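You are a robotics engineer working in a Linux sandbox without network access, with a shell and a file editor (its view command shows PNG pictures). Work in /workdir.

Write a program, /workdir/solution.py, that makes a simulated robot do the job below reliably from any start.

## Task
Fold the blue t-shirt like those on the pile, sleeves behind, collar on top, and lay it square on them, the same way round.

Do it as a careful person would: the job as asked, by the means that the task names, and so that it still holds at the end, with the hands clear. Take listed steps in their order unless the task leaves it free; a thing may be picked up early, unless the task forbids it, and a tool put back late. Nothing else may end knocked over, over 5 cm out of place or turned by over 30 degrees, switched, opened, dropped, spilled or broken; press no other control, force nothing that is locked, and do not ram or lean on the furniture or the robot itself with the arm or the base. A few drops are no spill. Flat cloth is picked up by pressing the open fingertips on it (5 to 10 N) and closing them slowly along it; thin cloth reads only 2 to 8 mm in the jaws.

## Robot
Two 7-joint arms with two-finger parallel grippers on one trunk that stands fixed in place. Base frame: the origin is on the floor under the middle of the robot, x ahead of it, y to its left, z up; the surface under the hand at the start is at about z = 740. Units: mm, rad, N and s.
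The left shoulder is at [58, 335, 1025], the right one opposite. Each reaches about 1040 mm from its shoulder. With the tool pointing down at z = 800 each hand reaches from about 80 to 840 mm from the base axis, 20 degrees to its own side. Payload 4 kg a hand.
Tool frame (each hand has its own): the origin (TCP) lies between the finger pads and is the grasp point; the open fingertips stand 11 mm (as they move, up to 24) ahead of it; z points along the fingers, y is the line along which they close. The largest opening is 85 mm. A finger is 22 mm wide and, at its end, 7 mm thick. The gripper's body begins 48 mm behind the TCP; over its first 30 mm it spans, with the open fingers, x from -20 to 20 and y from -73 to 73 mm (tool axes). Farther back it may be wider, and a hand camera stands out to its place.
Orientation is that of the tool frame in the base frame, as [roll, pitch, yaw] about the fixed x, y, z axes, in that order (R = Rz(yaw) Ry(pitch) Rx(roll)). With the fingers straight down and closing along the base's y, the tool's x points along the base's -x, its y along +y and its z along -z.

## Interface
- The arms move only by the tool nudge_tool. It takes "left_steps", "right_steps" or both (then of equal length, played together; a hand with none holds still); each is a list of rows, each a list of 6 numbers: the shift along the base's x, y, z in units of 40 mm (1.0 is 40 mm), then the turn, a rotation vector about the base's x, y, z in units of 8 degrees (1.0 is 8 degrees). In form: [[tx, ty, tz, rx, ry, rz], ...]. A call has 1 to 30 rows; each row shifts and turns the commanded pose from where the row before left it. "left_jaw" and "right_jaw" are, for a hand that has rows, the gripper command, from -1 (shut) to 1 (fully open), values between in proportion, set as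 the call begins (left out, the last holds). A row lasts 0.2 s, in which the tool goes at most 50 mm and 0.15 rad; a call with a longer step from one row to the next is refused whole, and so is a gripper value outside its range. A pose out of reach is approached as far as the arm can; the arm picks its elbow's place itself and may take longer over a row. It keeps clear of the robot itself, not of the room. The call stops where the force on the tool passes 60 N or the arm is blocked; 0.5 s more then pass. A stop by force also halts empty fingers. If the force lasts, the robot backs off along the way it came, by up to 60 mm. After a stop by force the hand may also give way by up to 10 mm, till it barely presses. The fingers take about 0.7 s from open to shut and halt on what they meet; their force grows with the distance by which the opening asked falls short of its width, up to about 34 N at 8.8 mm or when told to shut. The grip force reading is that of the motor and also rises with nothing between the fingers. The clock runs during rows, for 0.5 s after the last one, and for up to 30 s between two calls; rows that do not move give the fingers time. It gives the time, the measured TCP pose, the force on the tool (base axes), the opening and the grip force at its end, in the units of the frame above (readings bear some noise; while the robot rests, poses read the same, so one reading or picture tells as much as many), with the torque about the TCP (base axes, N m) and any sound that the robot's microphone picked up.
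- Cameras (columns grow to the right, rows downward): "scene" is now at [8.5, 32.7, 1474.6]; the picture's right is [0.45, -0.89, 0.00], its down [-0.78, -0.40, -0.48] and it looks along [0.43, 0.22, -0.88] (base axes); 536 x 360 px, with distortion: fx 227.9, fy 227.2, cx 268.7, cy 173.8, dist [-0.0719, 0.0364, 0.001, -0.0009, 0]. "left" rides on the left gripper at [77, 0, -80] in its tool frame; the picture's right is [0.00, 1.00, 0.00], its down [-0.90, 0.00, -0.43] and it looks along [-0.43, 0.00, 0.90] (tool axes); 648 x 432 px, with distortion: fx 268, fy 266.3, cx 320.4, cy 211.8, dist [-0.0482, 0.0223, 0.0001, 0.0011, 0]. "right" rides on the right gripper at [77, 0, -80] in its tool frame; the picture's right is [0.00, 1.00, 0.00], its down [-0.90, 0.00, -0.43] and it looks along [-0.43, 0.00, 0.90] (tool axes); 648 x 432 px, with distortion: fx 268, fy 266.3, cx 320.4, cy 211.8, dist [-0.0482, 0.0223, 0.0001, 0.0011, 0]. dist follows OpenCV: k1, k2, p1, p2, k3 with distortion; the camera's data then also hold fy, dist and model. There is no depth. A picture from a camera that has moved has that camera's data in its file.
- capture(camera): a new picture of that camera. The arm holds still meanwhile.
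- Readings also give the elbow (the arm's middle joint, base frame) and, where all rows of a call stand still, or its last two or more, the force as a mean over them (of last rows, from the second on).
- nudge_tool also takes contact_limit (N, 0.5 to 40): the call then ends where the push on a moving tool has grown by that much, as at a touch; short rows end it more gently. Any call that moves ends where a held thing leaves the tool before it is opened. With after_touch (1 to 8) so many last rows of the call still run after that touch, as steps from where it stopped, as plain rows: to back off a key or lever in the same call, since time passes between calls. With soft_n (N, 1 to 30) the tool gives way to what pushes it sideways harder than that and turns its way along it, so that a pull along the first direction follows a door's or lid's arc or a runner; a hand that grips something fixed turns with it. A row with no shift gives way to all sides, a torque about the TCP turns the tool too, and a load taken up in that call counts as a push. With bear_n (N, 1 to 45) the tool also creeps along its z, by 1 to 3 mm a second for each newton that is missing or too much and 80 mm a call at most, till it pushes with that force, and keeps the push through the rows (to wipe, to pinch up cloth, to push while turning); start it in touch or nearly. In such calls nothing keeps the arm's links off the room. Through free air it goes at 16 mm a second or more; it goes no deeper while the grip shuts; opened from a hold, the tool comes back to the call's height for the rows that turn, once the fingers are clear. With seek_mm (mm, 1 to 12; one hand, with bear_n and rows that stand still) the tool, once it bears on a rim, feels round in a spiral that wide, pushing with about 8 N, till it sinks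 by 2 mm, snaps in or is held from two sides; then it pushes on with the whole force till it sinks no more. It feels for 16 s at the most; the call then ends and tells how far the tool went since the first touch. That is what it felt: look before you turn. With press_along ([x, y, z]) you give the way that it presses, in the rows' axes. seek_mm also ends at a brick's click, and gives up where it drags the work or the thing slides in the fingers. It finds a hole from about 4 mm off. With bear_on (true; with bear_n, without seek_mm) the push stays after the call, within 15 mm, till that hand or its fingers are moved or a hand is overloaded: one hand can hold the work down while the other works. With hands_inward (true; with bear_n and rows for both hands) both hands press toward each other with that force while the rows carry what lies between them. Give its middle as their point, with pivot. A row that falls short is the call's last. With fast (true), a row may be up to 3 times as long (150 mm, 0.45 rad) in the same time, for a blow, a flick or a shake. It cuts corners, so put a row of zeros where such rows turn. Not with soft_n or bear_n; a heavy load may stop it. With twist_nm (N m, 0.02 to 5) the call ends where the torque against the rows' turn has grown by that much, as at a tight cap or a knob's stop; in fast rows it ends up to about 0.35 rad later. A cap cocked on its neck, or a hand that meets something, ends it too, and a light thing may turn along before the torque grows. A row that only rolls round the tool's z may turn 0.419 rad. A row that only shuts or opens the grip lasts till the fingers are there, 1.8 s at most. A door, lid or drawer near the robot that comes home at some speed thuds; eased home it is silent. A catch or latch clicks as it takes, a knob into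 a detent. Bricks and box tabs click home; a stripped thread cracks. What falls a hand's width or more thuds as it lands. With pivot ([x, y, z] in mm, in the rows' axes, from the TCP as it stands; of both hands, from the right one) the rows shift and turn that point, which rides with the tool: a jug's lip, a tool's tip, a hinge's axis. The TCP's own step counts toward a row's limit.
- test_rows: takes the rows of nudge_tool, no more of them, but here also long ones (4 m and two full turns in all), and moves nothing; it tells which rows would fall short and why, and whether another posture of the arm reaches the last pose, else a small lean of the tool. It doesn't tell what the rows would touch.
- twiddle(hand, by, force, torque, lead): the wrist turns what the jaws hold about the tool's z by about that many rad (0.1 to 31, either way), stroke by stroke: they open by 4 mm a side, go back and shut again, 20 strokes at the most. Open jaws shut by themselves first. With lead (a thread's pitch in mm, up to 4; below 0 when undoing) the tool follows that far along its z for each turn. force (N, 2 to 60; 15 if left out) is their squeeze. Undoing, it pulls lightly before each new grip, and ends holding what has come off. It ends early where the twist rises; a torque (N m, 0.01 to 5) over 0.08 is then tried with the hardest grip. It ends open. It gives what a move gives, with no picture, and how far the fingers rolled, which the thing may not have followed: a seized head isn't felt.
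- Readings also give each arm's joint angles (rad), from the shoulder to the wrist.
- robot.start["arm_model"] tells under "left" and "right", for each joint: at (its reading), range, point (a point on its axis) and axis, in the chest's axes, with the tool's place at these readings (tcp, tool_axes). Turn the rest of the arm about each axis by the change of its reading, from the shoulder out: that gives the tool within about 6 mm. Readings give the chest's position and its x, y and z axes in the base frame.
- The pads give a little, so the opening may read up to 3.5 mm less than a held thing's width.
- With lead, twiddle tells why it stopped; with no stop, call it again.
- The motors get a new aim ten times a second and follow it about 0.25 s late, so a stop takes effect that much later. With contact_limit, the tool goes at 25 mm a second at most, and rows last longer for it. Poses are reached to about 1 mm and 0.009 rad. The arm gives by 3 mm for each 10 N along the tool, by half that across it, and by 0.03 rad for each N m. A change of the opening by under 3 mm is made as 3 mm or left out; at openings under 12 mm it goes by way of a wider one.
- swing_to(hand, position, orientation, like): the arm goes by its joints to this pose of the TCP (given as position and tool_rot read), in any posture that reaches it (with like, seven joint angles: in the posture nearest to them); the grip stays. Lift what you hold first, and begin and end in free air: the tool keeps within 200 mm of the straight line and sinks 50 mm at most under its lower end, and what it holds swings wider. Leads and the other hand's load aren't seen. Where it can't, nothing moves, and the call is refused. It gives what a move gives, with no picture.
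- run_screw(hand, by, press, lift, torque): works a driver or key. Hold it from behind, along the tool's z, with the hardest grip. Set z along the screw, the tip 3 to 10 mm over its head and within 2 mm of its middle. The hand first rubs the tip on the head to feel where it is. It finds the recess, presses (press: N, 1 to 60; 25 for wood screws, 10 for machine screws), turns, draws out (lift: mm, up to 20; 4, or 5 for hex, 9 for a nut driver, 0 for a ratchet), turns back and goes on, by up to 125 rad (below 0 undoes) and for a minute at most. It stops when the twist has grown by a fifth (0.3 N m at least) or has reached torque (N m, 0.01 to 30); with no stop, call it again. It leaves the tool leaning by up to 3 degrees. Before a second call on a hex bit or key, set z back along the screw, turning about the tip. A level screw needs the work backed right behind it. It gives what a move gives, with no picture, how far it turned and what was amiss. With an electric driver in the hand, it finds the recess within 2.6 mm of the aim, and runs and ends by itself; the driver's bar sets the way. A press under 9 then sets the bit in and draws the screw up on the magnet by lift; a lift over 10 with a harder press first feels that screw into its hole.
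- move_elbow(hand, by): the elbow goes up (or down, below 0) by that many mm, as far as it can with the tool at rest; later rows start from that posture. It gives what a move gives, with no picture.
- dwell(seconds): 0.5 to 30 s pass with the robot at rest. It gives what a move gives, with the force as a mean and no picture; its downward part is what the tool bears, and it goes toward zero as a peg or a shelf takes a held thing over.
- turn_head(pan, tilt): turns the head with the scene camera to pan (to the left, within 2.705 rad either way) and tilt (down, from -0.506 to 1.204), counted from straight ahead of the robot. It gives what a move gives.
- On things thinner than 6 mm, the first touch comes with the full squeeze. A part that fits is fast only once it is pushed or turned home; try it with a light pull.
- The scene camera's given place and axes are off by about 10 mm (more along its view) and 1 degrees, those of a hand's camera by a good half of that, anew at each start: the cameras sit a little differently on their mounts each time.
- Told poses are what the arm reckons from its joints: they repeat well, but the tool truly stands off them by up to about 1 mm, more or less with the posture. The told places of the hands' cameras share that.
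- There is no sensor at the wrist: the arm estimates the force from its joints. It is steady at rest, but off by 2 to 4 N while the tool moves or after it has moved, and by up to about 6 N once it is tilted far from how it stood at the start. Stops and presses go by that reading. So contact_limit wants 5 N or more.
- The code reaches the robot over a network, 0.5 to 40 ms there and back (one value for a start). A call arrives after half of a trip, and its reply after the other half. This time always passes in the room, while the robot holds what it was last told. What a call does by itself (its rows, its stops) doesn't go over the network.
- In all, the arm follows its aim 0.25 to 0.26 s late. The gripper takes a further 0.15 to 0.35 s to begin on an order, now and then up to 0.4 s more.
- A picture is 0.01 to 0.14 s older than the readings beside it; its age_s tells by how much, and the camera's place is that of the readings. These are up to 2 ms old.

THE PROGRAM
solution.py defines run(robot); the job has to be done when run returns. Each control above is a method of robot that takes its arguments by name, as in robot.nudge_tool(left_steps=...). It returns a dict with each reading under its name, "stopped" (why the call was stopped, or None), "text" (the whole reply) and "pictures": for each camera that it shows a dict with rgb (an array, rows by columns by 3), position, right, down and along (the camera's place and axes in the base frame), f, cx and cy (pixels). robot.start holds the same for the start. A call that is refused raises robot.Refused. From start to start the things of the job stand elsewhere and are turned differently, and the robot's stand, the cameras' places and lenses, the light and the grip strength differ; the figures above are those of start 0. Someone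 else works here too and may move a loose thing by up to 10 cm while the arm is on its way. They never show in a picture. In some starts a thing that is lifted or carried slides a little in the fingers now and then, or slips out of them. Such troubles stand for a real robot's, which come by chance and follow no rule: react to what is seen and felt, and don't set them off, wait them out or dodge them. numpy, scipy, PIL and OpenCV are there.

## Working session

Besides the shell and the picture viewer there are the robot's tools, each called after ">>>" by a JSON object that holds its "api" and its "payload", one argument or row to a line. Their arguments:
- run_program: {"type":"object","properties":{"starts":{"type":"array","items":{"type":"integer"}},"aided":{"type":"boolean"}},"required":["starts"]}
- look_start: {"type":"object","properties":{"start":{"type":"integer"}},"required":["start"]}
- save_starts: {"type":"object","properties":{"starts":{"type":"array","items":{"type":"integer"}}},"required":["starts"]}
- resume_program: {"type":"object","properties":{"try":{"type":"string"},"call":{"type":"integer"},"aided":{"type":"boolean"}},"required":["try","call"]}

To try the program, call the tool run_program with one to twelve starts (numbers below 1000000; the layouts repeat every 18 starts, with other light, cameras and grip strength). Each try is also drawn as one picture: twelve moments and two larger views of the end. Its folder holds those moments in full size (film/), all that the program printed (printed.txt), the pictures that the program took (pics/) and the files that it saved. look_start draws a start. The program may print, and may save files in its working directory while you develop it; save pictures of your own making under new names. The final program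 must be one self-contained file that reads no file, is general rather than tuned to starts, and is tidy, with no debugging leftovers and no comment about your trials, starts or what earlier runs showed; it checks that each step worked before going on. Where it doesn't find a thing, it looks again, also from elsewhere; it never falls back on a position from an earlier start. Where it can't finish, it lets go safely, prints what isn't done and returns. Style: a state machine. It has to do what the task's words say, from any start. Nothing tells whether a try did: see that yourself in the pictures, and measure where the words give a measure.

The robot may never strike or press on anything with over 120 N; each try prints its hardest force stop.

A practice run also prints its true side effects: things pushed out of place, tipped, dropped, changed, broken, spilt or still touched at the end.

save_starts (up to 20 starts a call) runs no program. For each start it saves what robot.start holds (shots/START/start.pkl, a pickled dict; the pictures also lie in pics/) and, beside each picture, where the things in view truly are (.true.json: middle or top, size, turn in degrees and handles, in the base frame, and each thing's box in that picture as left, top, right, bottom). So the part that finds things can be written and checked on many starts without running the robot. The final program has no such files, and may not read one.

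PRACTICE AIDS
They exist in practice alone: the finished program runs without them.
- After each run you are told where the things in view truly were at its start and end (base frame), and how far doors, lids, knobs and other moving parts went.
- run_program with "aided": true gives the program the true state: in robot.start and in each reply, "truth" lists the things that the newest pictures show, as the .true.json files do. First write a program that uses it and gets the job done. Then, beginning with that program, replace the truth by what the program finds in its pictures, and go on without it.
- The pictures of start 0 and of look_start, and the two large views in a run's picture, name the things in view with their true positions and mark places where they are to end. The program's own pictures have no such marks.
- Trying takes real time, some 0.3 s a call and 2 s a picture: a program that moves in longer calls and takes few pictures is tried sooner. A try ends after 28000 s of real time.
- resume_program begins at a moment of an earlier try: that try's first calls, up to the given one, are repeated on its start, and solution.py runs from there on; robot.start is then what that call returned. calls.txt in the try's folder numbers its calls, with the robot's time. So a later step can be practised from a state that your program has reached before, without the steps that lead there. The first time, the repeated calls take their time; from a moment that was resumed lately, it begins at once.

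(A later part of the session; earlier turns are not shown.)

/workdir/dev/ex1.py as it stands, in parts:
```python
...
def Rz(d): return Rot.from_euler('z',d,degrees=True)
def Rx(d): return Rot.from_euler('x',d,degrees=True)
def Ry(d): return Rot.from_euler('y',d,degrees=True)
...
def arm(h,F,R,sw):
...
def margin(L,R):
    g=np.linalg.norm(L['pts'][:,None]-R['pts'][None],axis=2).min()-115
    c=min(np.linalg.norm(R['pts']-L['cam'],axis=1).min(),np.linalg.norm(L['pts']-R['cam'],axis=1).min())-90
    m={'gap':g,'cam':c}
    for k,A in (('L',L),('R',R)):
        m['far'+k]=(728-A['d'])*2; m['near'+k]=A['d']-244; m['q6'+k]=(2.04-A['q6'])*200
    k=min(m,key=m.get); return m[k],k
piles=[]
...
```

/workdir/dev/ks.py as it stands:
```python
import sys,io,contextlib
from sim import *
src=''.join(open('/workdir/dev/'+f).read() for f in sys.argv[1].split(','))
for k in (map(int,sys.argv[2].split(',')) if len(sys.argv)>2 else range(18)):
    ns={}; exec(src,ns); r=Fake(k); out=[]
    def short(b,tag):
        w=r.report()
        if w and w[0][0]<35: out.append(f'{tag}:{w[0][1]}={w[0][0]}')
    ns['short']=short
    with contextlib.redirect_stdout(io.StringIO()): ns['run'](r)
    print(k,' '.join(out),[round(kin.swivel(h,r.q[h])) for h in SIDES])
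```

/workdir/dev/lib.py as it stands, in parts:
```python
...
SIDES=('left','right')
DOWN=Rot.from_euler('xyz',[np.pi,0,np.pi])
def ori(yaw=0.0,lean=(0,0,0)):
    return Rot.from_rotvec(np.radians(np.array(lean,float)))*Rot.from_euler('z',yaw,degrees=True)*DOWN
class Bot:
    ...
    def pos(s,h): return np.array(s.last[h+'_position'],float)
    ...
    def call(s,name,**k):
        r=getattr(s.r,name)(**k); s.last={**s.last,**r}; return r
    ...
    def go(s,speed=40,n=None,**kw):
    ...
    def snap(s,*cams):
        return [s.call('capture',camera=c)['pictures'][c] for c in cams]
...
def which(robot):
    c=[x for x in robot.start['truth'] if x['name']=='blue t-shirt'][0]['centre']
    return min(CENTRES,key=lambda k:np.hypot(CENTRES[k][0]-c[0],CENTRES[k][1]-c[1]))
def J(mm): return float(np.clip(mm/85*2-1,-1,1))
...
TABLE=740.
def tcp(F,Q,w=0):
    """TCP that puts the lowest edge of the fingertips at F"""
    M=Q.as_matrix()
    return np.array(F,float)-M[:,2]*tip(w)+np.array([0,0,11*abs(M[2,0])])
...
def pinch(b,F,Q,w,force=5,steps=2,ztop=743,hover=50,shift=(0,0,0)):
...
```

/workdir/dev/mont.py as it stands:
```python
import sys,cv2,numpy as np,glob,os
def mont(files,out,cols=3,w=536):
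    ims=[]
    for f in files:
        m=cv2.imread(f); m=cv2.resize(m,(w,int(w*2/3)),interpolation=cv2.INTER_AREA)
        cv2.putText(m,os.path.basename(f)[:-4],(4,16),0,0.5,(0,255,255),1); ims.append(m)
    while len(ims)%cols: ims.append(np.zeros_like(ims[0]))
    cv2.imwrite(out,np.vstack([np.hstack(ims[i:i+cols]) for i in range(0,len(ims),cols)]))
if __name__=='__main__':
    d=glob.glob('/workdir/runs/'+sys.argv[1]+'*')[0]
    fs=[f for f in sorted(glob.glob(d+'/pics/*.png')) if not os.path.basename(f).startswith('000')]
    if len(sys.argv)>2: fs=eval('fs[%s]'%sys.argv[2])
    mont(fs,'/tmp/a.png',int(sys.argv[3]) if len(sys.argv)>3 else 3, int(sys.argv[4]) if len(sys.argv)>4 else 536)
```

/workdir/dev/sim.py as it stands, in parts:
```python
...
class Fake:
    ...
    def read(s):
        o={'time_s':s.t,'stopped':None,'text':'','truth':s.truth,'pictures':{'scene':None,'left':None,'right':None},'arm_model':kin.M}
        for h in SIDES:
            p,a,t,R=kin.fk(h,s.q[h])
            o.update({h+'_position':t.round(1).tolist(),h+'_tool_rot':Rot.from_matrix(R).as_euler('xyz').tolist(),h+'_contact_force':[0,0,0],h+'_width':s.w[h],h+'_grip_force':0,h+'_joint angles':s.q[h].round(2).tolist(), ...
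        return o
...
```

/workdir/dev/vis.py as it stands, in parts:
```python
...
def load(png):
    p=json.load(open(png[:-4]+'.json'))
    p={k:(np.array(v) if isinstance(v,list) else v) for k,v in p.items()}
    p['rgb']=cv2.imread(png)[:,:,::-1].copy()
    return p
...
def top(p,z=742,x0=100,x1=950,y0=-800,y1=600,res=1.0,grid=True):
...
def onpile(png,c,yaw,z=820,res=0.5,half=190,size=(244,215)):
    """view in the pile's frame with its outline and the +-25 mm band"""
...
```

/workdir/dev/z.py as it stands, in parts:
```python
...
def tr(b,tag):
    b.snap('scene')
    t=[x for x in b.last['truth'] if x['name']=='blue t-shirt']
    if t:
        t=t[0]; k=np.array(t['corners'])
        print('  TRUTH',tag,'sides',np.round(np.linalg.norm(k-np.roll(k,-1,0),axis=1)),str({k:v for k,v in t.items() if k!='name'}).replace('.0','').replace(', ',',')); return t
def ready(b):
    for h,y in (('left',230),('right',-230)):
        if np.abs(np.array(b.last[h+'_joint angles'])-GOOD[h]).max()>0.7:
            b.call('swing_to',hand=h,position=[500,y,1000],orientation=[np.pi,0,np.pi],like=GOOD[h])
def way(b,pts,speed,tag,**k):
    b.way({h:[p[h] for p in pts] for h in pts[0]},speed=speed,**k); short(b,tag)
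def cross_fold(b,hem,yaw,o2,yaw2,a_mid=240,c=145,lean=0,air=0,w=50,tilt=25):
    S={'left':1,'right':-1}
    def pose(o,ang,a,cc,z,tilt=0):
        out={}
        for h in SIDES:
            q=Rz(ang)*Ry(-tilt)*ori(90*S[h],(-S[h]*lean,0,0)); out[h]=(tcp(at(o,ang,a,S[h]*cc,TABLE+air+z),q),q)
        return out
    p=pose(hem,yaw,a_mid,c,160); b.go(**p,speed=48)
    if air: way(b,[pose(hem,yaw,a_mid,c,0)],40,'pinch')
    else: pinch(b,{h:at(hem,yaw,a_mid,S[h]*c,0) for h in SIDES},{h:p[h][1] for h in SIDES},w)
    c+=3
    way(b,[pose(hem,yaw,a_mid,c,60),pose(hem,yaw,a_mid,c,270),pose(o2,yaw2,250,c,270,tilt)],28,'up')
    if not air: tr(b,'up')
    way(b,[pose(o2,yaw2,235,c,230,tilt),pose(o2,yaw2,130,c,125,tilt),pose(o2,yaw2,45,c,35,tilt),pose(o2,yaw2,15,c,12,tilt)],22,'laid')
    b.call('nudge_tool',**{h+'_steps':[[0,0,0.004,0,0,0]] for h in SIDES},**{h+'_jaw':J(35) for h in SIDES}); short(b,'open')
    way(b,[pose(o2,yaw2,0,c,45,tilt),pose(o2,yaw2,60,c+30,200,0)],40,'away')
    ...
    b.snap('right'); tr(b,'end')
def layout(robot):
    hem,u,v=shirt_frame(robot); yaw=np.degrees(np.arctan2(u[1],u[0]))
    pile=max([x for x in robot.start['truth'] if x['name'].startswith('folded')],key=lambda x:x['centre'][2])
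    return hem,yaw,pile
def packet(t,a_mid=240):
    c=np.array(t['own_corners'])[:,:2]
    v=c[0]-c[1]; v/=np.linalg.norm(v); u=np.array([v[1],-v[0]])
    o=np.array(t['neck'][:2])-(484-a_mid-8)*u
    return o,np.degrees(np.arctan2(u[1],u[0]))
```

```bash
cd /workdir/dev; grep -h "packet\|^\[\|!!" ../runs/011*/printed.txt | cut -c1-330; ls ../runs/011_start0/pics | grep png | tr '\n' ' '; python3 - <<'EOF'
from vis import *
import glob
P={0:((412,-420),-88),2:((477,-385),-98),9:((434,-402),-100)}
a=[];b=[]
for k in P:
    fs=sorted(glob.glob(f'../runs/011_start{k}/pics/*_right.png'))
    a.append(onpile(fs[-1],*P[k],z=825,res=0.65))
    fs=sorted(glob.glob(f'../runs/011_start{k}/pics/*_scene.png'))
    m=top(load(fs[2]),746,250,800,-250,450,res=700/585,grid=False); b.append(np.clip(m*1.5,0,255).astype(np.uint8))
cv2.imwrite('/tmp/a.png',np.vstack([np.hstack(a)[:,:1750],np.hstack(b)[:,:1750]]))
EOF
```

```text
  TRUTH packet sides [174. 419. 170. 358.] {'centre': [490,29,747],'corners': [[322,-92,760],[467,-187,749],[632,198,752],[466,236,750]],'top_z': 765,'own_corners': [[636,151,742],[515,-156,742],[421,-148,741],[580,193,741]],'lies_open': 0.53,'neck': [608,-23,744]}
[390  70] [388.43840374  63.53730667] -21.511225127013624
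  TRUTH packet sides [182. 405. 177. 355.] {'centre': [493,28,747],'corners': [[325,-98,752],[485,-185,753],[632,192,759],[459,231,754]],'top_z': 766,'own_corners': [[614,150,744],[495,-161,742],[434,-147,741],[573,200,741]],'lies_open': 0.54,'neck': [619,-17,742]}
[390  70] [398.58463449  67.33899838] -20.938682698227773
  TRUTH packet sides [168. 417. 173. 357.] {'centre': [491,27,747],'corners': [[322,-93,761],[457,-192,750],[634,186,751],[467,233,749]],'top_z': 771,'own_corners': [[638,156,742],[518,-146,742],[419,-153,741],[576,197,741]],'lies_open': 0.52,'neck': [606,-25,745]}
[390  70] [386.67973513  62.14712512] -21.670447932676407
000_left.png 000_right.png 000_scene.png 012_scene.png 019_right.png 020_scene.png 031_left.png 032_right.png 034_left.png 035_right.png 036_scene.png 038_scene.png 040_scene.png 041_right.png 043_scene.png 044_left.png 045_right.png 051_right.png 052_scene.png 
```

View /tmp/a.png

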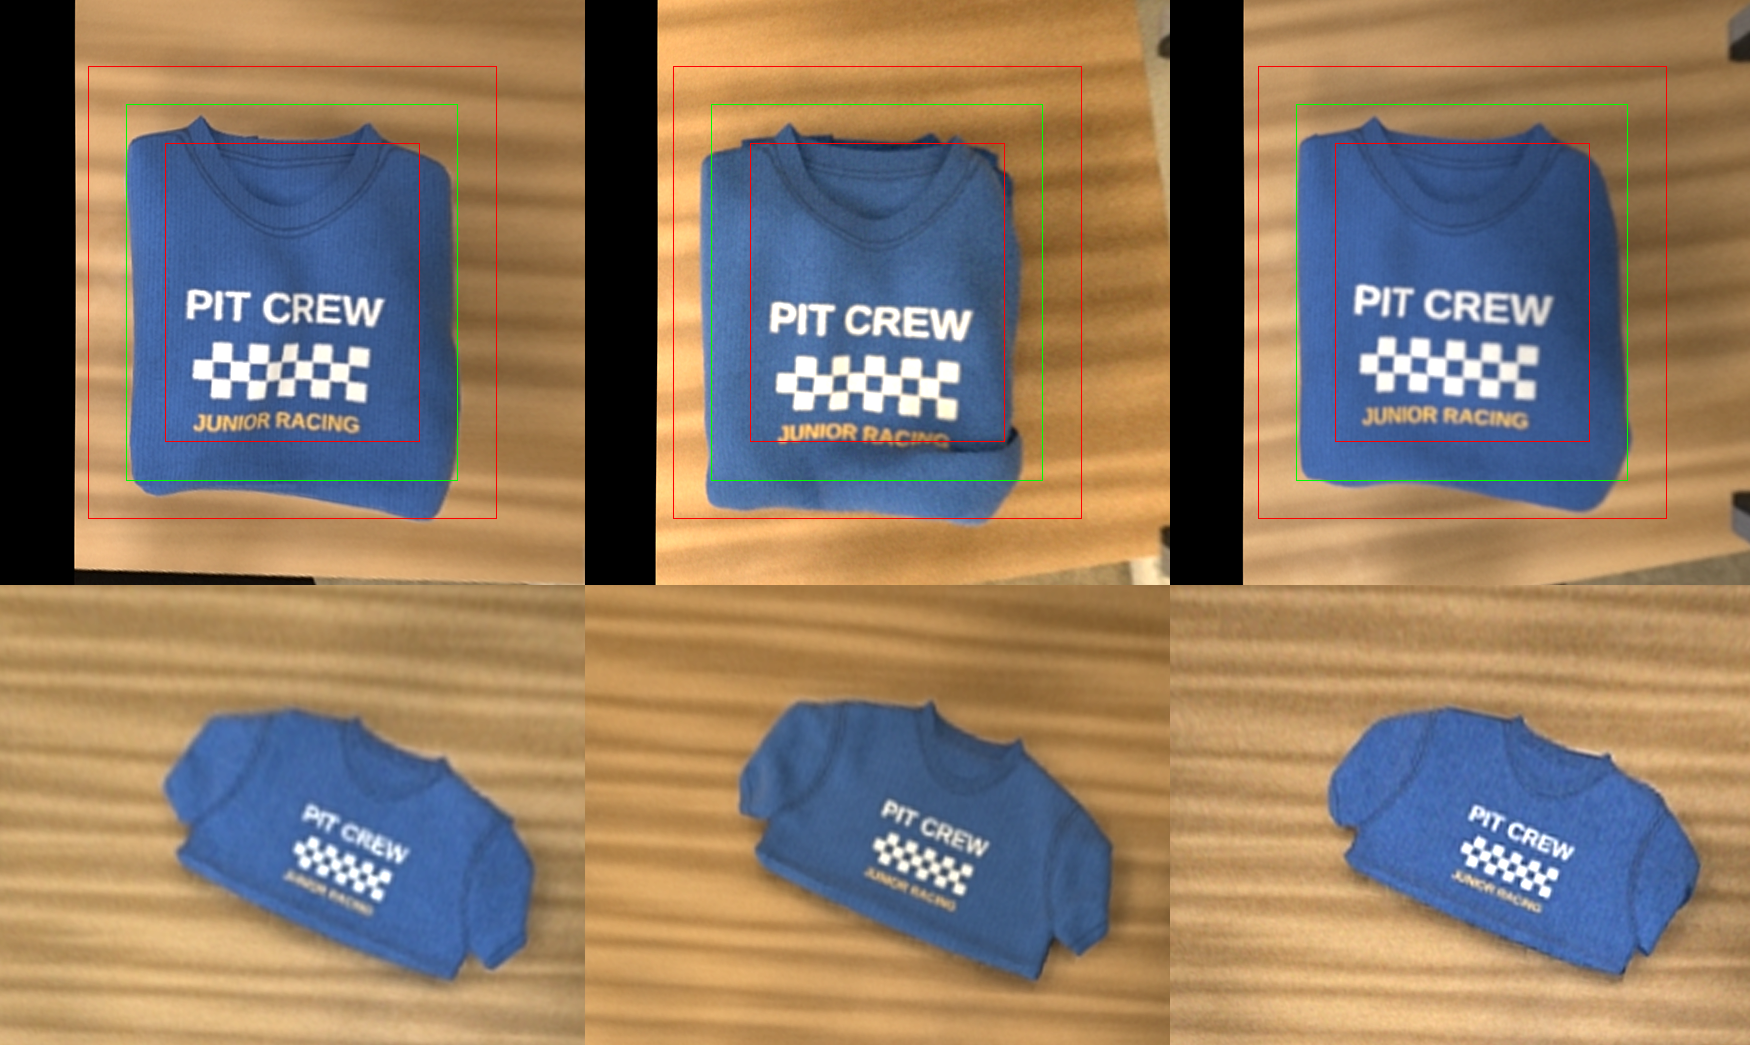

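```bash
cd /workdir/dev; python3 -c "
from mont import *
import glob
fs=[]
for k in (0,2):
    f=sorted(glob.glob(f'/workdir/runs/011_start{k}/pics/*.png'))[3:]
    fs+=[f[i] for i in (0,1,7,8,9,10)]
mont(fs,'/tmp/a.png',3,600)
"
```

```text
(no output)
```

View /tmp/a.png

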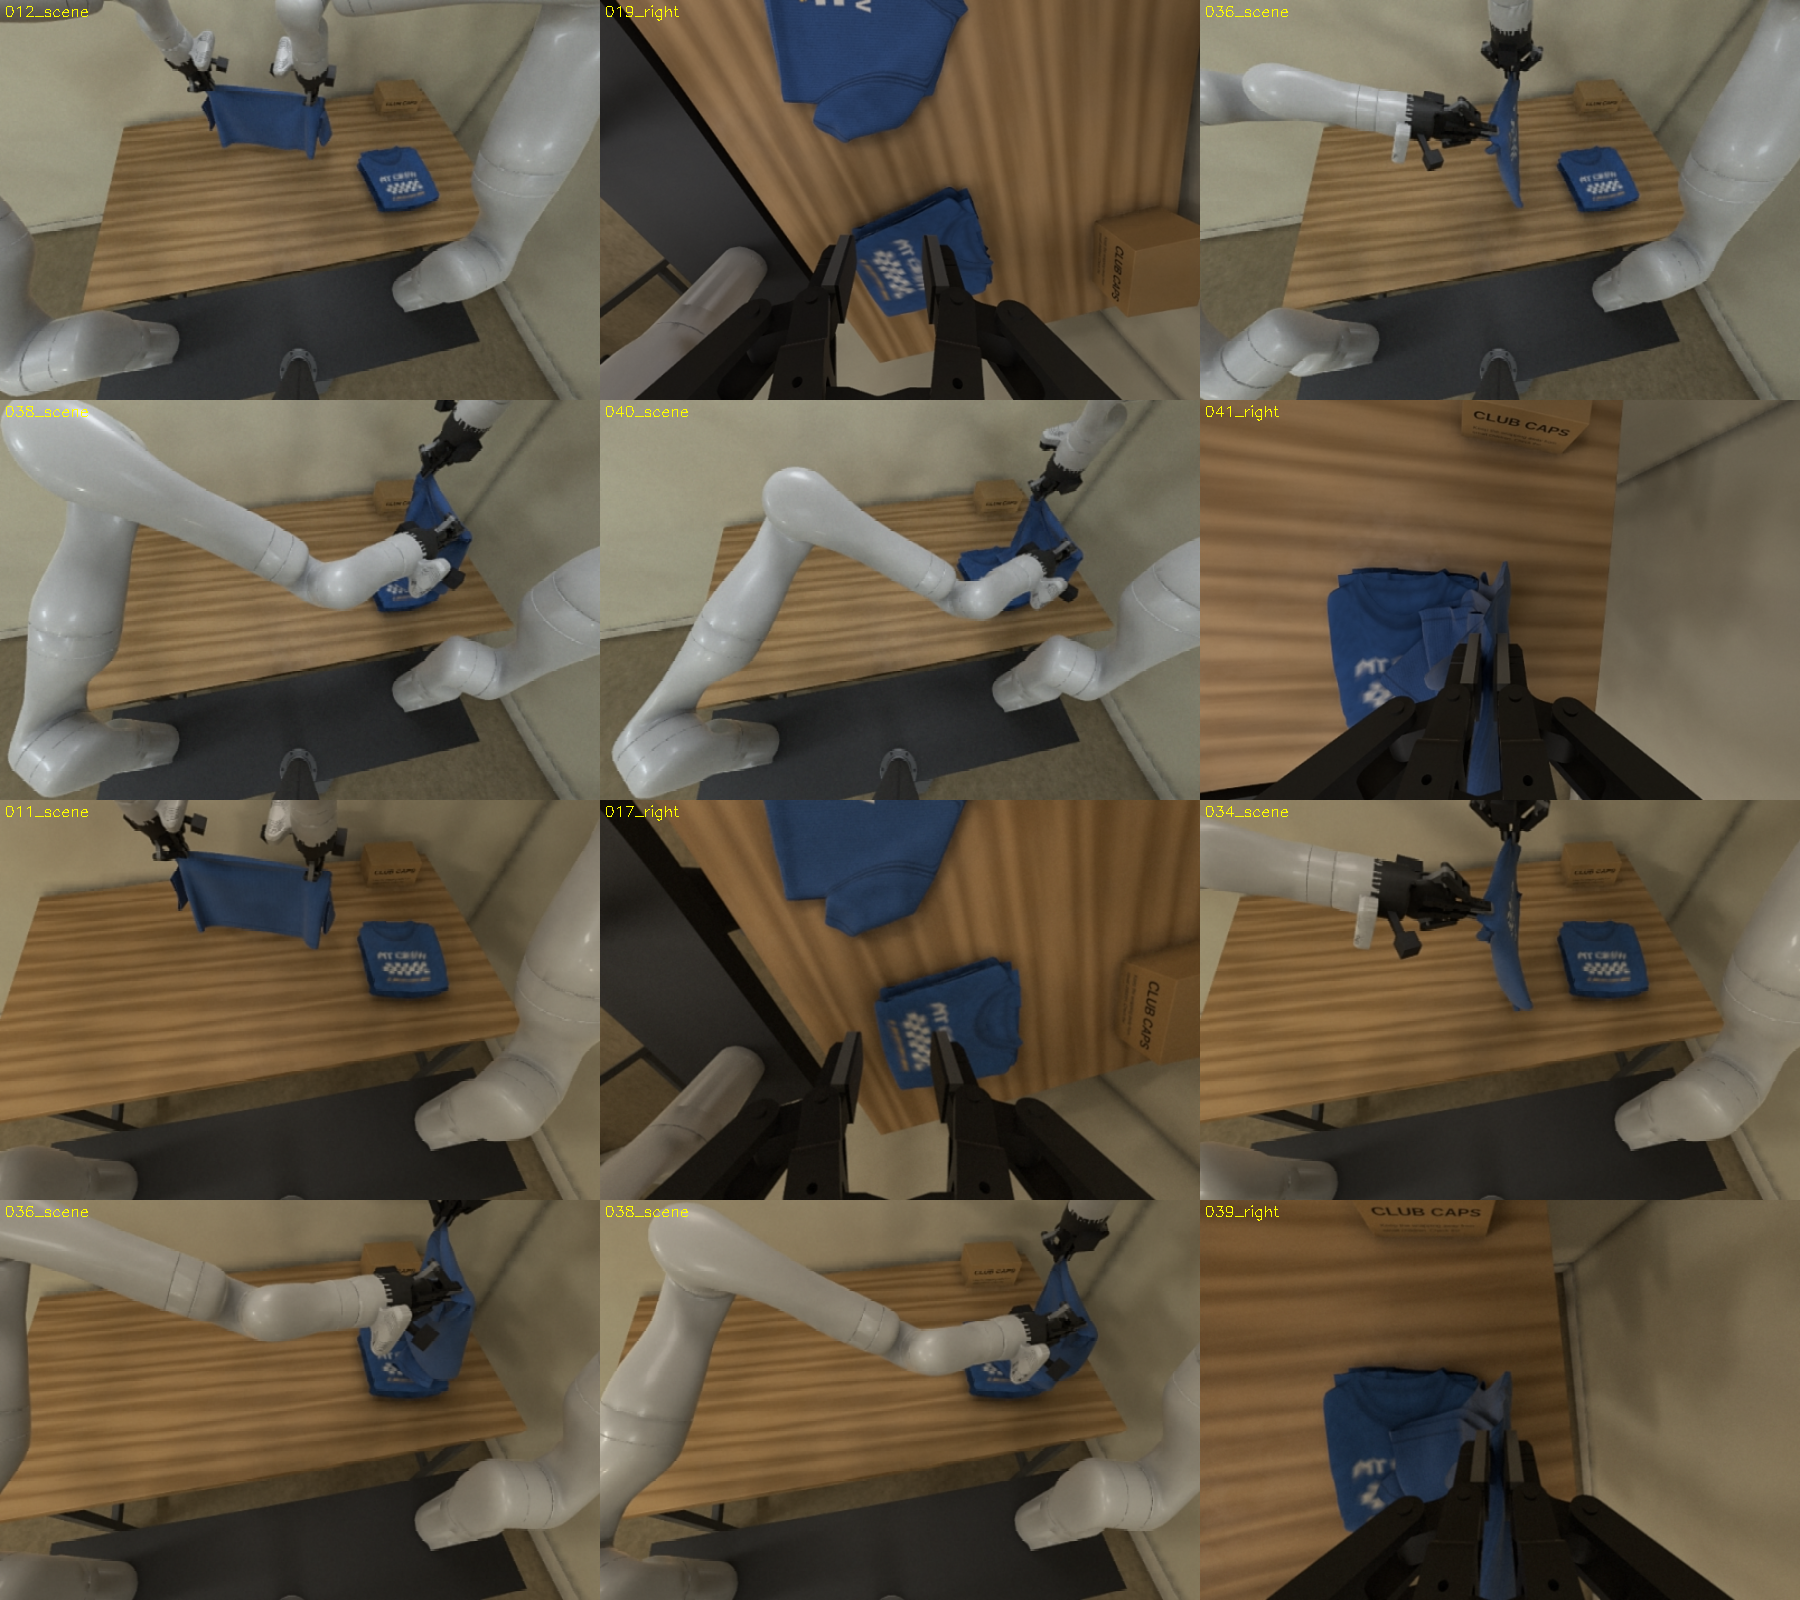

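```bash
cd /workdir/dev; cat > ex2.py <<'EOF'
from ex1 import *
import sys
def marg(i,c,H,tl,t,pl,pr,swl,swr,twl=0):
    x,y,a=piles[i]
    L=arm('left',np.r_[x,y,802+H]+Rz(a).apply([-100,c,0]),(Rz(a+twl)*Rx(-tl)*Ry(pl)*DOWN).as_matrix(),swl)
    R=arm('right',np.r_[x,y,802+H]+Rz(a).apply([83,c,0]),(Rz(a)*Rx(-t)*Ry(pr)*Rz(180)*DOWN).as_matrix(),swr)
    return margin(L,R)
for pl,pr,swl,swr in [(-18,-18,20,10),(-18,-18,20,-15),(-18,-18,20,40),(-10,-10,20,10),(-20,-10,20,10),(-25,-25,20,10)]:
  print('pitch',pl,pr,'sw',swl,swr)
  for c,H in ((40,300),(-85,212),(22,92),(94,22)):
    s='  %4d'%c
    for i in (16,1,7,2,3,17,8,6,5,11):
        ok=[(tl-t,tl,t) for tl in range(30,91,5) for t in range(-20,81,10) if t<=tl and marg(i,c,H,tl,t,pl,pr,swl,swr)[0]>25]
        s+=' | %2d:'%i+('%2d,%3d'%min(ok,key=lambda o:(o[0]+o[1]*.5))[1:] if ok else '  --  ')
    print(s)
EOF
python3 ex2.py
```

```text
pitch -18 -18 sw 20 10
    40 | 16:35, 30 |  1:40, 20 |  7:55, 40 |  2:35, 20 |  3:80, 80 | 17:55, 40 |  8:65, 50 |  6:  --   |  5:55, 40 | 11:45, 30
   -85 | 16:40, 40 |  1:90, 70 |  7:90, 60 |  2:40, 30 |  3:55, 40 | 17:60, 50 |  8:  --   |  6:  --   |  5:65, 60 | 11:60, 60
    22 | 16:30, 30 |  1:60, 60 |  7:70, 70 |  2:30, 30 |  3:45, 40 | 17:45, 40 |  8:80, 80 |  6:90, 80 |  5:40, 40 | 11:30, 30
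    94 | 16:30, 30 |  1:40, 40 |  7:40, 40 |  2:30, 30 |  3:40, 40 | 17:35, 30 |  8:60, 60 |  6:80, 80 |  5:30, 30 | 11:30, 30
pitch -18 -18 sw 20 -15
    40 | 16:35, 20 |  1:65, 50 |  7:70, 60 |  2:35, 10 |  3:65, 50 | 17:60, 40 |  8:90, 70 |  6:  --   |  5:45, 20 | 11:50, 30
   -85 | 16:40, 30 |  1:90, 60 |  7:90, 50 |  2:65, 60 |  3:80, 70 | 17:55, 40 |  8:  --   |  6:  --   |  5:75, 70 | 11:70, 70
    22 | 16:30, 30 |  1:60, 60 |  7:70, 70 |  2:30, 20 |  3:55, 50 | 17:45, 30 |  8:70, 60 |  6:85, 70 |  5:40, 30 | 11:35, 30
    94 | 16:30, 30 |  1:45, 40 |  7:45, 40 |  2:35, 30 |  3:40, 30 | 17:35, 20 |  8:60, 50 |  6:75, 60 |  5:35, 30 | 11:30, 30
pitch -18 -18 sw 20 40
    40 | 16:30, 20 |  1:30,  0 |  7:35, 10 |  2:35, 30 |  3:50, 40 | 17:45, 30 |  8:70, 60 |  6:60, 30 |  5:45, 30 | 11:45, 40
   -85 | 16:35, 30 |  1:45, 20 |  7:50, 20 |  2:35, 30 |  3:50, 40 | 17:50, 40 |  8:  --   |  6:  --   |  5:65, 60 | 11:60, 60
    22 | 16:30, 30 |  1:60, 60 |  7:65, 60 |  2:30, 30 |  3:40, 40 | 17:40, 40 |  8:55, 40 |  6:85, 70 |  5:40, 40 | 11:30, 30
    94 | 16:30, 30 |  1:30, 30 |  7:40, 40 |  2:30, 30 |  3:30, 30 | 17:30, 30 |  8:60, 60 |  6:70, 60 |  5:30, 30 | 11:30, 30
pitch -10 -10 sw 20 10
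    40 | 16:35, 30 |  1:40, 20 |  7:50, 30 |  2:35, 20 |  3:55, 40 | 17:50, 30 |  8:70, 60 |  6:65, 40 |  5:65, 50 | 11:45, 30
   -85 | 16:40, 40 |  1:45, 30 |  7:50, 30 |  2:35, 20 |  3:70, 70 | 17:60, 50 |  8:80, 80 |  6:  --   |  5:75, 70 | 11:70, 70
    22 | 16:30, 30 |  1:50, 50 |  7:50, 50 |  2:40, 40 |  3:40, 40 | 17:30, 20 |  8:50, 50 |  6:80, 80 |  5:45, 40 | 11:40, 40
    94 | 16:30, 30 |  1:30, 30 |  7:40, 40 |  2:30, 30 |  3:30, 30 | 17:35, 30 |  8:30, 30 |  6:70, 70 |  5:40, 40 | 11:30, 30
pitch -20 -10 sw 20 10
    40 | 16:30, 30 |  1:  --   |  7:45, 10 |  2:30, 20 |  3:60, 50 | 17:60, 50 |  8:90, 50 |  6:  --   |  5:45, 30 | 11:40, 30
   -85 | 16:30, 20 |  1:90, 50 |  7:  --   |  2:40, 40 |  3:90, 80 | 17:90, 80 |  8:  --   |  6:  --   |  5:60, 60 | 11:65, 60
    22 | 16:30, 30 |  1:60, 60 |  7:70, 70 |  2:30, 30 |  3:60, 60 | 17:60, 60 |  8:80, 80 |  6:90, 80 |  5:30, 30 | 11:40, 40
    94 | 16:30, 30 |  1:40, 40 |  7:50, 50 |  2:30, 30 |  3:40, 40 | 17:40, 40 |  8:60, 60 |  6:80, 80 |  5:30, 30 | 11:30, 30
pitch -25 -25 sw 20 10
    40 | 16:35, 30 |  1:45, 30 |  7:60, 50 |  2:35, 20 |  3:60, 50 | 17:55, 40 |  8:  --   |  6:  --   |  5:45, 30 | 11:50, 40
   -85 | 16:40, 30 |  1:  --   |  7:  --   |  2:45, 40 |  3:90, 70 | 17:90, 80 |  8:  --   |  6:  --   |  5:55, 50 | 11:55, 50
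    22 | 16:30, 30 |  1:70, 70 |  7:80, 80 |  2:30, 30 |  3:70, 70 | 17:70, 70 |  8:85, 80 |  6:90, 60 |  5:30, 30 | 11:40, 40
    94 | 16:30, 30 |  1:40, 40 |  7:50, 50 |  2:30, 30 |  3:50, 50 | 17:45, 40 |  8:70, 70 |  6:85, 80 |  5:30, 30 | 11:30, 30
```

```bash
cd /workdir/dev; python3 - <<'EOF'
s=open('z.py').read()
i=s.index('def cross_fold'); j=s.index('def layout')
new='''def pinch(b,F,Q,w,force=5,ztop=743,hover=45):
    at=lambda dz:{h:(tcp(np.r_[F[h][:2],ztop+dz],Q[h],w),Q[h]) for h in F}
    b.go(**at(hover),speed=48,**{h+'_jaw':J(w) for h in F})
    b.go(**at(0),speed=25); short(b,'near')
    k=dict(bear_n=force,press_along=[0,0,-1])
    b.call('nudge_tool',**{h+'_steps':[[0]*6]*2 for h in F},**k)
    b.call('nudge_tool',**{h+'_steps':[[0]*6] for h in F},**{h+'_jaw':J(w/2) for h in F},**k); short(b,'close')
    b.call('nudge_tool',**{h+'_steps':[[0]*6] for h in F},**{h+'_jaw':-1 for h in F}); short(b,'shut')
def cross_fold(b,hem,yaw,o2,yaw2,a_mid=240,c=160,lean=0,air=0,w=50,tilt=25,pull=3,reach=290):
    S={'left':1,'right':-1}
    def pose(o,ang,a,cc,z,tilt=0):
        out={}
        for h in SIDES:
            q=Rz(ang)*Ry(-tilt)*ori(90*S[h],(-S[h]*lean,0,0)); out[h]=(tcp(at(o,ang,a,S[h]*cc,TABLE+air+z),q),q)
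        return out
    p=pose(hem,yaw,a_mid,c,160); b.go(**p,speed=48)
    if air: way(b,[pose(hem,yaw,a_mid,c,0)],40,'pinch')
    else: pinch(b,{h:at(hem,yaw,a_mid,S[h]*c,0) for h in SIDES},{h:p[h][1] for h in SIDES},w)
    c+=pull
    way(b,[pose(hem,yaw,a_mid,c,60),pose(hem,yaw,a_mid,c,270),pose(o2,yaw2,reach,c,265,tilt)],30,'up')
    if not air: tr(b,'up')
    way(b,[pose(o2,yaw2,reach-15,c,220,tilt),pose(o2,yaw2,60,c,35,tilt),pose(o2,yaw2,15,c,12,tilt)],24,'laid')
    b.call('nudge_tool',**{h+'_steps':[[0,0,0.004,0,0,0]] for h in SIDES},**{h+'_jaw':J(35) for h in SIDES}); short(b,'open')
    way(b,[pose(o2,yaw2,0,c,45,tilt),pose(o2,yaw2,60,c+30,200,0)],40,'away')
def z_fold(b,o,yaw,pile,c0=108,a_near=24,a_far=205,air=0,w=50,pitch=12,end=94,TL=55,TR=55,dz=0,off=18):
    A={'left':a_near,'right':a_far}; Q={'left':ori(0,(0,-pitch,0)),'right':ori(-180,(0,-pitch,0))}
    pc=pile['centre']; pa=pile['yaw']+90
    def pose(o,ang,da,c,z,k=0,kh=0,off=0):
        out={}
        for h,t,e in (('left',TL*k,-dz*kh/2),('right',TR*k,dz*kh/2)):
            F=at(o,ang,A[h]+da,c+off*np.sin(np.radians(t)),z+e); q=Rz(ang)*Rx(-t)*Q[h]
            out[h]=(F-q.apply([0,0,24]),q)
        return out
    b.go(right=(b.pos('right'),Rz(yaw-135)*DOWN),speed=48)
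    p=pose(o,yaw,0,c0,900); b.go(**p,speed=48); short(b,'over')
    if air: way(b,[pose(o,yaw,0,c0,TABLE+air)],40,'pinch')
    else:
        pinch(b,{h:at(o,yaw,A[h],c0,0) for h in SIDES},{h:p[h][1] for h in SIDES},w,ztop=746)
    A['left']-=2; A['right']+=2
    top=802+air
    way(b,[pose(o,yaw,0,c0-15,800+air),pose(o,yaw,0,c0-130,950,.3,.3),pose(o,yaw,0,c0-250,1100,.7,.7)],30,'up')
    if not air: tr(b,'up')
    P=lambda c,H,kh=1,f=1:pose(pc,pa,-116,c,top+H,1,kh,off*f)
    way(b,[P(80,300-air),P(-5,290-air)],28,'over pile')
    if not air: tr(b,'over')
    way(b,[P(-88,207)],20,'flap')
    if not air: tr(b,'flap')
    way(b,[P(-86,187),P(-45,152),P(22,88,1,.7),P(62,53,.5,.3),P(end-6,28,0,0),P(end,22,0,0)],20,'laid')
    b.call('nudge_tool',**{h+'_steps':[[0,0,0.1,0,0,0]] for h in SIDES},**{h+'_jaw':J(30) for h in SIDES}); short(b,'open')
    way(b,[P(end+30,50,0,0),P(end+80,150,0,0)],35,'away')
    b.go(left=((420,100,1000),Rx(-20)*ori(0)),speed=48,left_jaw=1)
    b.go(left=((450,250,1050),ori(0)),right=((pc[0],pc[1]-45,1080),ori(-90+pa)),speed=48,right_jaw=1); short(b,'look')
    b.snap('right'); tr(b,'end')
'''
open('z.py','w').write(s[:i]+new+s[j:])
EOF
cat > e8.py <<'EOF'
def run(robot):
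    b=Bot(robot); hem,yaw,pile=layout(robot); k=which(robot)
    b.call('turn_head',pan=-0.2,tilt=1.05); ready(b)
    o2=np.array([390,max(70,pile['centre'][1]+425)]); yaw2=-22
    cross_fold(b,hem,yaw,o2,yaw2,**{0:dict(c=165),2:dict(c=150,pull=6),9:dict(c=125)}.get(k,{}))
    b.go(left=((520,380,1020),None),right=((450,-200,1050),None),speed=48)
    o,yaw=packet(tr(b,'packet')) if b.last['pictures']['scene'] is not None else (o2,yaw2)
    z_fold(b,o,yaw,pile,**{0:dict(TL=55,TR=40,dz=5),2:dict(TL=45,TR=45),9:dict(TL=55,TR=55)}.get(k,{}))
EOF
sed -i "s/o,yaw=packet(tr(b,'packet')) if b.last\['pictures'\]\['scene'\] is not None else (o2,yaw2)/t=tr(b,'packet'); o,yaw=packet(t) if t['lies_open']<0.9 else (o2,yaw2)/" e8.py
python3 ks.py lib.py,z.py,e8.py 0,2,9; cat lib.py z.py e8.py > ../solution.py
```

```text
0 laid:l4=24 open:l4=24 away:l4=19 up:r6=4 over pile:r6=15 look:l5=9 [-10, 2]
2 laid:l4=22 open:l4=22 away:l4=17 up:r6=4 over pile:gap=-39 flap:gap=-36 laid:gap=-16 open:gap=22 away:gap=4 look:gap=6 [56, 1]
9 laid:l4=22 open:l4=22 away:l4=17 up:r6=-21 over pile:gap=-15 flap:gap=-11 laid:gap=9 open:gap=33 away:gap=18 look:gap=6 [32, -1]
```

```bash
cd /workdir/dev; python3 - <<'EOF'
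s=open('z.py').read()
s=s.replace("def pose(o,ang,da,c,z,k=0,kh=0,off=0):","def pose(o,ang,da,c,z,tl=0,tr=0,kh=0,off=0):").replace("(('left',TL*k,-dz*kh/2),('right',TR*k,dz*kh/2))","(('left',tl,-dz*kh/2),('right',tr,dz*kh/2))")
s=s.replace("pose(o,yaw,0,c0-130,950,.3,.3),pose(o,yaw,0,c0-250,1100,.7,.7)","pose(o,yaw,0,c0-130,950,30,0,.3),pose(o,yaw,0,c0-250,1090,65,0,1)")
s=s.replace("P=lambda c,H,kh=1,f=1:pose(pc,pa,-116,c,top+H,1,kh,off*f)","P=lambda c,H,kh=1,f=1,e=0:pose(pc,pa,-116,c,top+H,TL+e*(60-TL),TR+e*(38-TR),kh,off*f)")
s=s.replace("P(22,88,1,.7),P(62,53,.5,.3),P(end-6,28,0,0),P(end,22,0,0)","P(22,88,1,.7,.2),P(62,53,.5,.3,.7),P(end-6,28,0,0,1),P(end,22,0,0,1)").replace("P(end+30,50,0,0),P(end+80,150,0,0)","P(end+30,50,0,0,1),P(end+80,150,0,0,.6)")
open('z.py','w').write(s)
s=open('e8.py').read()
s=s.replace("{0:dict(TL=55,TR=40,dz=5),2:dict(TL=45,TR=45),9:dict(TL=55,TR=55)}","{0:dict(TL=75,TR=15,dz=28),2:dict(TL=70,TR=25,dz=18),9:dict(TL=65,TR=35,dz=12)}")
open('e8.py','w').write(s)
EOF
python3 ks.py lib.py,z.py,e8.py 0,2,9; cat lib.py z.py e8.py > ../solution.py
```

```text
0 laid:l4=24 open:l4=24 away:l4=19 [36, 1]
2 laid:l4=22 open:l4=22 away:l4=17 [49, 0]
9 laid:l4=22 open:l4=22 away:l4=17 [21, 0]
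```

>>> {"api": "run_program", "payload": {
  "starts": [0,2,9],
  "aided": true
}}

```text
start 0: the program ran to its end; ended at 70 s after 34 calls; force stops 0; side effects: none; picture: runs/012_start0/film.png
truly, at the start (base frame, mm): blue t-shirt middle [476.0, 49.0, 742.0], its own corners (two of the hem, then the upper outer ends) [[195.0, 197.0, 742.0], [242.0, -165.0, 743.0], [637.0, -207.0, 742.0], [567.0, 338.0, 743.0]], the middle of its top edge [698.0, 78.0, 742.0], 100% lying open; folded blue t-shirt middle [412.0, -420.0, 792.0], turned -88.0 degrees; folded blue t-shirt middle [419.0, -424.0, 771.0], turned -87.0 degrees; folded blue t-shirt middle [421.0, -419.0, 750.0], turned -90.0 degrees
truly, at the end (base frame, mm): blue t-shirt middle [410.0, -408.0, 816.0], its own corners (two of the hem, then the upper outer ends) [[512.0, -371.0, 804.0], [520.0, -416.0, 804.0], [451.0, -372.0, 803.0], [439.0, -445.0, 816.0]], the middle of its top edge [534.0, -403.0, 804.0], 28% lying open; folded blue t-shirt middle [412.0, -420.0, 792.0], turned -88.0 degrees; folded blue t-shirt middle [419.0, -424.0, 771.0], turned -87.0 degrees; folded blue t-shirt middle [421.0, -419.0, 750.0], turned -90.0 degrees
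packet sides [220. 360. 174. 396.] {'centre': [495,28,746],'corners': [[326,-87,752],[525,-181,742],[665,151,742],[525,255,746]],'top_z': 767,'own_corners': [[665,151,742],[525,-181,742],[430,-161,741],[580,209,741]],'lies_open': 0.54,'neck': [613,-22,742]}
over       t=37.0 real=219 [454, 162, 924] Fz -2.0 w 34.8 g 0.2 | [622, 92, 924] Fz -0.5 w 35.1 g 0.0 
near       t=40.5 real=230 [456, 162, 769] Fz -1.7 w 50.1 g 0.1 | [623, 91, 768] Fz -1.3 w 50.1 g 0.5 
close      t=42.7 real=249 [457, 161, 768] Fz 4.3 w 25.5 g 1.9 | [624, 92, 769] Fz 6.0 w 23.7 g 1.2 
shut       t=48.2 real=299 [458, 161, 769] Fz 4.9 w 6.3 g 27.8 | [624, 93, 770] Fz 5.2 w 7.2 g 8.2 
up         t=51.9 real=333 [364, -47, 1083] Fz -2.0 w 6.0 g 26.6 | [524, -140, 1122] Fz -1.5 w 6.9 g 7.9 
  TRUTH up sides [274.   0. 297. 252.] {'centre': [440,-122,970],'corners': [[334,-135,839],[578,-170,959],[578,-170,959],[334,-46,1075]],'top_z': 1117,'own_corners': [[544,-140,1042],[551,-141,825],[471,-156,745],[481,-108,953]],'lies_open': 0.1,'neck': [561,-159,1016]}
over pile  t=55.2 real=358 [313, -388, 1082] Fz -4.4 w 6.0 g 25.7 | [497, -412, 1129] Fz -3.0 w 6.9 g 7.5 
  TRUTH over sides [247. 273. 140. 337.] {'centre': [413,-430,978],'corners': [[285,-400,1076],[322,-485,847],[559,-425,968],[521,-402,835]],'top_z': 1124,'own_corners': [[515,-413,1049],[524,-412,834],[450,-370,803],[447,-414,959]],'lies_open': 0.1,'neck': [539,-422,1025]}
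flap       t=57.0 real=373 [316, -471, 1002] Fz -4.9 w 6.0 g 26.3 | [501, -495, 1046] Fz -2.1 w 6.9 g 7.3 
  TRUTH flap sides [ 86. 267. 131. 307.] {'centre': [414,-491,909],'corners': [[288,-484,996],[298,-525,921],[562,-510,886],[520,-414,807]],'top_z': 1041,'own_corners': [[518,-493,966],[520,-414,807],[451,-373,805],[448,-491,877]],'lies_open': 0.15,'neck': [543,-505,943]}
laid       t=61.1 real=409 [307, -309, 835] Fz -3.8 w 6.0 g 25.7 | [494, -307, 842] Fz -2.2 w 6.9 g 6.9 
open       t=62.3 real=418 [305, -309, 840] Fz -2.9 w 30.0 g 0.1 | [496, -307, 846] Fz -2.3 w 30.0 g 0.1 
away       t=64.8 real=430 [306, -229, 962] Fz -2.7 w 30.0 g 0.1 | [490, -232, 973] Fz -3.6 w 30.0 g 0.0 
look       t=70.2 real=434 [451, 251, 1050] Fz -2.7 w 84.9 g 0.0 | [412, -465, 1080] Fz -0.6 w 85.2 g 0.2 
  TRUTH end sides [160. 243. 205. 233.] {'centre': [410,-408,816],'corners': [[285,-318,826],[296,-477,837],[537,-504,821],[517,-300,818]],'top_z': 844,'own_corners': [[512,-371,804],[520,-416,804],[451,-372,803],[439,-445,816]],'lies_open': 0.28,'neck': [534,-403,804]}

start 2: the program ran to its end; ended at 68 s after 34 calls; force stops 0; side effects: none; picture: runs/012_start2/film.png
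truly, at the start (base frame, mm): blue t-shirt middle [545.0, 147.0, 742.0], its own corners (two of the hem, then the upper outer ends) [[266.0, 299.0, 742.0], [307.0, -63.0, 743.0], [702.0, -111.0, 742.0], [640.0, 434.0, 743.0]], the middle of its top edge [768.0, 172.0, 742.0], 100% lying open; folded blue t-shirt middle [477.0, -385.0, 792.0], turned -98.0 degrees; folded blue t-shirt middle [478.0, -397.0, 771.0], turned -97.0 degrees; folded blue t-shirt middle [484.0, -394.0, 750.0], turned -100.0 degrees
truly, at the end (base frame, mm): blue t-shirt middle [471.0, -375.0, 817.0], its own corners (two of the hem, then the upper outer ends) [[586.0, -338.0, 804.0], [571.0, -386.0, 804.0], [508.0, -337.0, 803.0], [508.0, -401.0, 812.0]], the middle of its top edge [594.0, -398.0, 806.0], 28% lying open; folded blue t-shirt middle [477.0, -385.0, 792.0], turned -98.0 degrees; folded blue t-shirt middle [478.0, -397.0, 771.0], turned -97.0 degrees; folded blue t-shirt middle [484.0, -394.0, 750.0], turned -100.0 degrees
 packet sides [222. 359. 210. 359.] {'centre': [494,32,747],'corners': [[320,-90,751],[524,-176,742],[660,156,742],[467,237,755]],'top_z': 765,'own_corners': [[660,156,742],[524,-176,742],[435,-160,741],[579,196,741]],'lies_open': 0.54,'neck': [614,-12,742]}
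over       t=34.0 real=222 [454, 169, 924] Fz 1.2 w 35.7 g 0.1 | [621, 102, 923] Fz -0.3 w 34.7 g 0.0 
near       t=36.2 real=227 [454, 170, 768] Fz 2.2 w 50.7 g 0.6 | [622, 101, 769] Fz 0.4 w 50.0 g 0.1 
close      t=42.7 real=280 [455, 170, 769] Fz 5.0 w 23.5 g 0.4 | [624, 104, 769] Fz 5.3 w 22.1 g 1.6 
shut       t=48.2 real=335 [455, 170, 770] Fz 7.0 w 6.8 g 12.2 | [623, 103, 770] Fz 5.5 w 6.5 g 12.9 
up         t=52.0 real=365 [366, -41, 1090] Fz 0.5 w 6.5 g 10.5 | [528, -133, 1116] Fz -1.5 w 6.5 g 11.6 
  TRUTH up sides [274. 115. 261. 274.] {'centre': [436,-112,967],'corners': [[321,-138,826],[565,-174,945],[570,-161,1059],[338,-44,1083]],'top_z': 1111,'own_corners': [[550,-130,1046],[536,-145,808],[446,-153,741],[482,-88,959]],'lies_open': 0.11,'neck': [556,-156,1001]}
over pile  t=55.0 real=388 [384, -337, 1090] Fz 2.1 w 6.5 g 9.9 | [564, -384, 1123] Fz -0.3 w 6.1 g 10.9 
  TRUTH over sides [271. 272. 118. 228.] {'centre': [471,-391,975],'corners': [[357,-347,1084],[372,-440,830],[612,-424,957],[581,-387,1065]],'top_z': 1118,'own_corners': [[581,-387,1054],[576,-402,817],[508,-334,804],[510,-368,964]],'lies_open': 0.1,'neck': [597,-410,1013]}
flap       t=56.7 real=402 [372, -420, 1009] Fz 0.9 w 6.5 g 9.9 | [552, -466, 1038] Fz 1.1 w 6.1 g 10.1 
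  TRUTH flap sides [261. 140. 300. 126.] {'centre': [461,-455,906],'corners': [[341,-475,891],[599,-509,873],[573,-388,808],[351,-424,1006]],'top_z': 1034,'own_corners': [[570,-470,969],[573,-388,808],[507,-337,806],[497,-446,881]],'lies_open': 0.16,'neck': [585,-490,929]}
laid       t=60.5 real=432 [394, -258, 836] Fz 1.9 w 6.5 g 10.4 | [577, -290, 843] Fz 1.0 w 6.1 g 11.1 
open       t=61.7 real=441 [394, -258, 840] Fz 1.3 w 30.3 g 0.0 | [577, -290, 847] Fz -0.5 w 29.9 g 0.0 
away       t=63.6 real=449 [407, -178, 962] Fz 1.2 w 30.3 g 0.1 | [588, -212, 972] Fz -0.4 w 29.9 g 0.1 
look       t=68.4 real=454 [451, 252, 1049] Fz -0.3 w 85.3 g 0.0 | [476, -431, 1080] Fz -1.2 w 84.7 g 0.1 
  TRUTH end sides [243. 203. 222. 170.] {'centre': [471,-375,817],'corners': [[347,-435,854],[583,-482,819],[589,-279,814],[368,-268,829]],'top_z': 857,'own_corners': [[586,-338,804],[571,-386,804],[508,-337,803],[508,-401,812]],'lies_open': 0.28,'neck': [594,-398,806]}

start 9: the program ran to its end; ended at 61 s after 34 calls; force stops 0; side effects: none; picture: runs/012_start9/film.png
truly, at the start (base frame, mm): blue t-shirt middle [483.0, 36.0, 742.0], its own corners (two of the hem, then the upper outer ends) [[214.0, 205.0, 742.0], [233.0, -160.0, 743.0], [624.0, -232.0, 743.0], [596.0, 316.0, 743.0]], the middle of its top edge [707.0, 47.0, 742.0], 100% lying open; folded blue t-shirt middle [434.0, -402.0, 792.0], turned -100.0 degrees; folded blue t-shirt middle [435.0, -415.0, 771.0], turned -99.0 degrees; folded blue t-shirt middle [441.0, -412.0, 750.0], turned -101.0 degrees
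truly, at the end (base frame, mm): blue t-shirt middle [432.0, -389.0, 818.0], its own corners (two of the hem, then the upper outer ends) [[525.0, -339.0, 813.0], [525.0, -412.0, 804.0], [451.0, -366.0, 803.0], [465.0, -432.0, 819.0]], the middle of its top edge [552.0, -414.0, 805.0], 27% lying open; folded blue t-shirt middle [434.0, -402.0, 792.0], turned -100.0 degrees; folded blue t-shirt middle [435.0, -415.0, 771.0], turned -99.0 degrees; folded blue t-shirt middle [441.0, -412.0, 750.0], turned -101.0 degrees
t sides [177. 401. 173. 360.] {'centre': [496,25,748],'corners': [[330,-100,757],[483,-188,752],[633,184,746],[467,233,752]],'top_z': 770,'own_corners': [[627,121,742],[518,-140,742],[439,-151,741],[570,169,741]],'lies_open': 0.51,'neck': [613,-24,745]}
over       t=34.3 real=215 [455, 158, 923] Fz -0.8 w 35.1 g 0.0 | [622, 91, 924] Fz -0.9 w 35.1 g 0.0 
near       t=36.5 real=220 [455, 159, 769] Fz 1.4 w 50.4 g 0.3 | [623, 89, 768] Fz 1.4 w 50.4 g 0.2 
close      t=39.3 real=242 [456, 158, 770] Fz 6.6 w 24.9 g 1.8 | [623, 91, 770] Fz 5.7 w 25.3 g 1.8 
shut       t=41.0 real=256 [456, 158, 770] Fz 5.7 w 6.5 g 18.5 | [623, 92, 770] Fz 6.2 w 8.0 g 18.8 
up         t=44.7 real=293 [364, -51, 1092] Fz -0.9 w 5.5 g 16.6 | [525, -144, 1114] Fz -1.6 w 7.6 g 18.0 
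  TRUTH up sides [258.  73. 292. 266.] {'centre': [435,-119,972],'corners': [[327,-146,836],[554,-193,950],[549,-136,904],[336,-55,1086]],'top_z': 1112,'own_corners': [[520,-141,1072],[525,-123,820],[439,-150,745],[484,-113,959]],'lies_open': 0.12,'neck': [551,-170,1005]}
over pile  t=47.7 real=319 [342, -352, 1094] Fz -1.1 w 5.5 g 16.9 | [522, -399, 1117] Fz -1.7 w 7.6 g 17.7 
  TRUTH over sides [266. 260. 152. 236.] {'centre': [428,-410,979],'corners': [[316,-363,1088],[335,-460,841],[565,-445,961],[548,-401,1105]],'top_z': 1116,'own_corners': [[512,-419,1080],[519,-420,828],[451,-366,803],[472,-407,961]],'lies_open': 0.1,'neck': [554,-429,1017]}
flap       t=49.4 real=337 [327, -435, 1013] Fz -1.2 w 5.5 g 16.2 | [508, -480, 1033] Fz -0.3 w 7.6 g 17.3 
  TRUTH flap sides [262. 145. 195. 129.] {'centre': [417,-469,909],'corners': [[304,-477,956],[550,-522,878],[520,-401,804],[330,-418,844]],'top_z': 1032,'own_corners': [[497,-501,997],[521,-413,804],[451,-366,803],[456,-480,878]],'lies_open': 0.14,'neck': [539,-508,933]}
laid       t=53.1 real=372 [356, -272, 835] Fz 0.5 w 5.5 g 16.4 | [538, -310, 843] Fz -0.6 w 7.2 g 17.5 
open       t=54.3 real=382 [356, -272, 839] Fz -1.3 w 30.4 g 0.2 | [538, -310, 848] Fz -1.5 w 30.4 g 0.0 
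away       t=56.0 real=391 [370, -192, 964] Fz -1.1 w 30.4 g 0.1 | [552, -232, 971] Fz -1.8 w 30.4 g 0.0 
look       t=61.2 real=396 [450, 250, 1050] Fz -0.4 w 85.1 g 0.1 | [434, -447, 1080] Fz -0.9 w 85.1 g 0.0 
  TRUTH end sides [208. 202. 238. 179.] {'centre': [432,-389,818],'corners': [[325,-455,803],[524,-512,820],[569,-315,819],[334,-278,826]],'top_z': 857,'own_corners': [[525,-339,813],[525,-412,804],[451,-366,803],[465,-432,819]],'lies_open': 0.27,'neck': [552,-414,805]}
```

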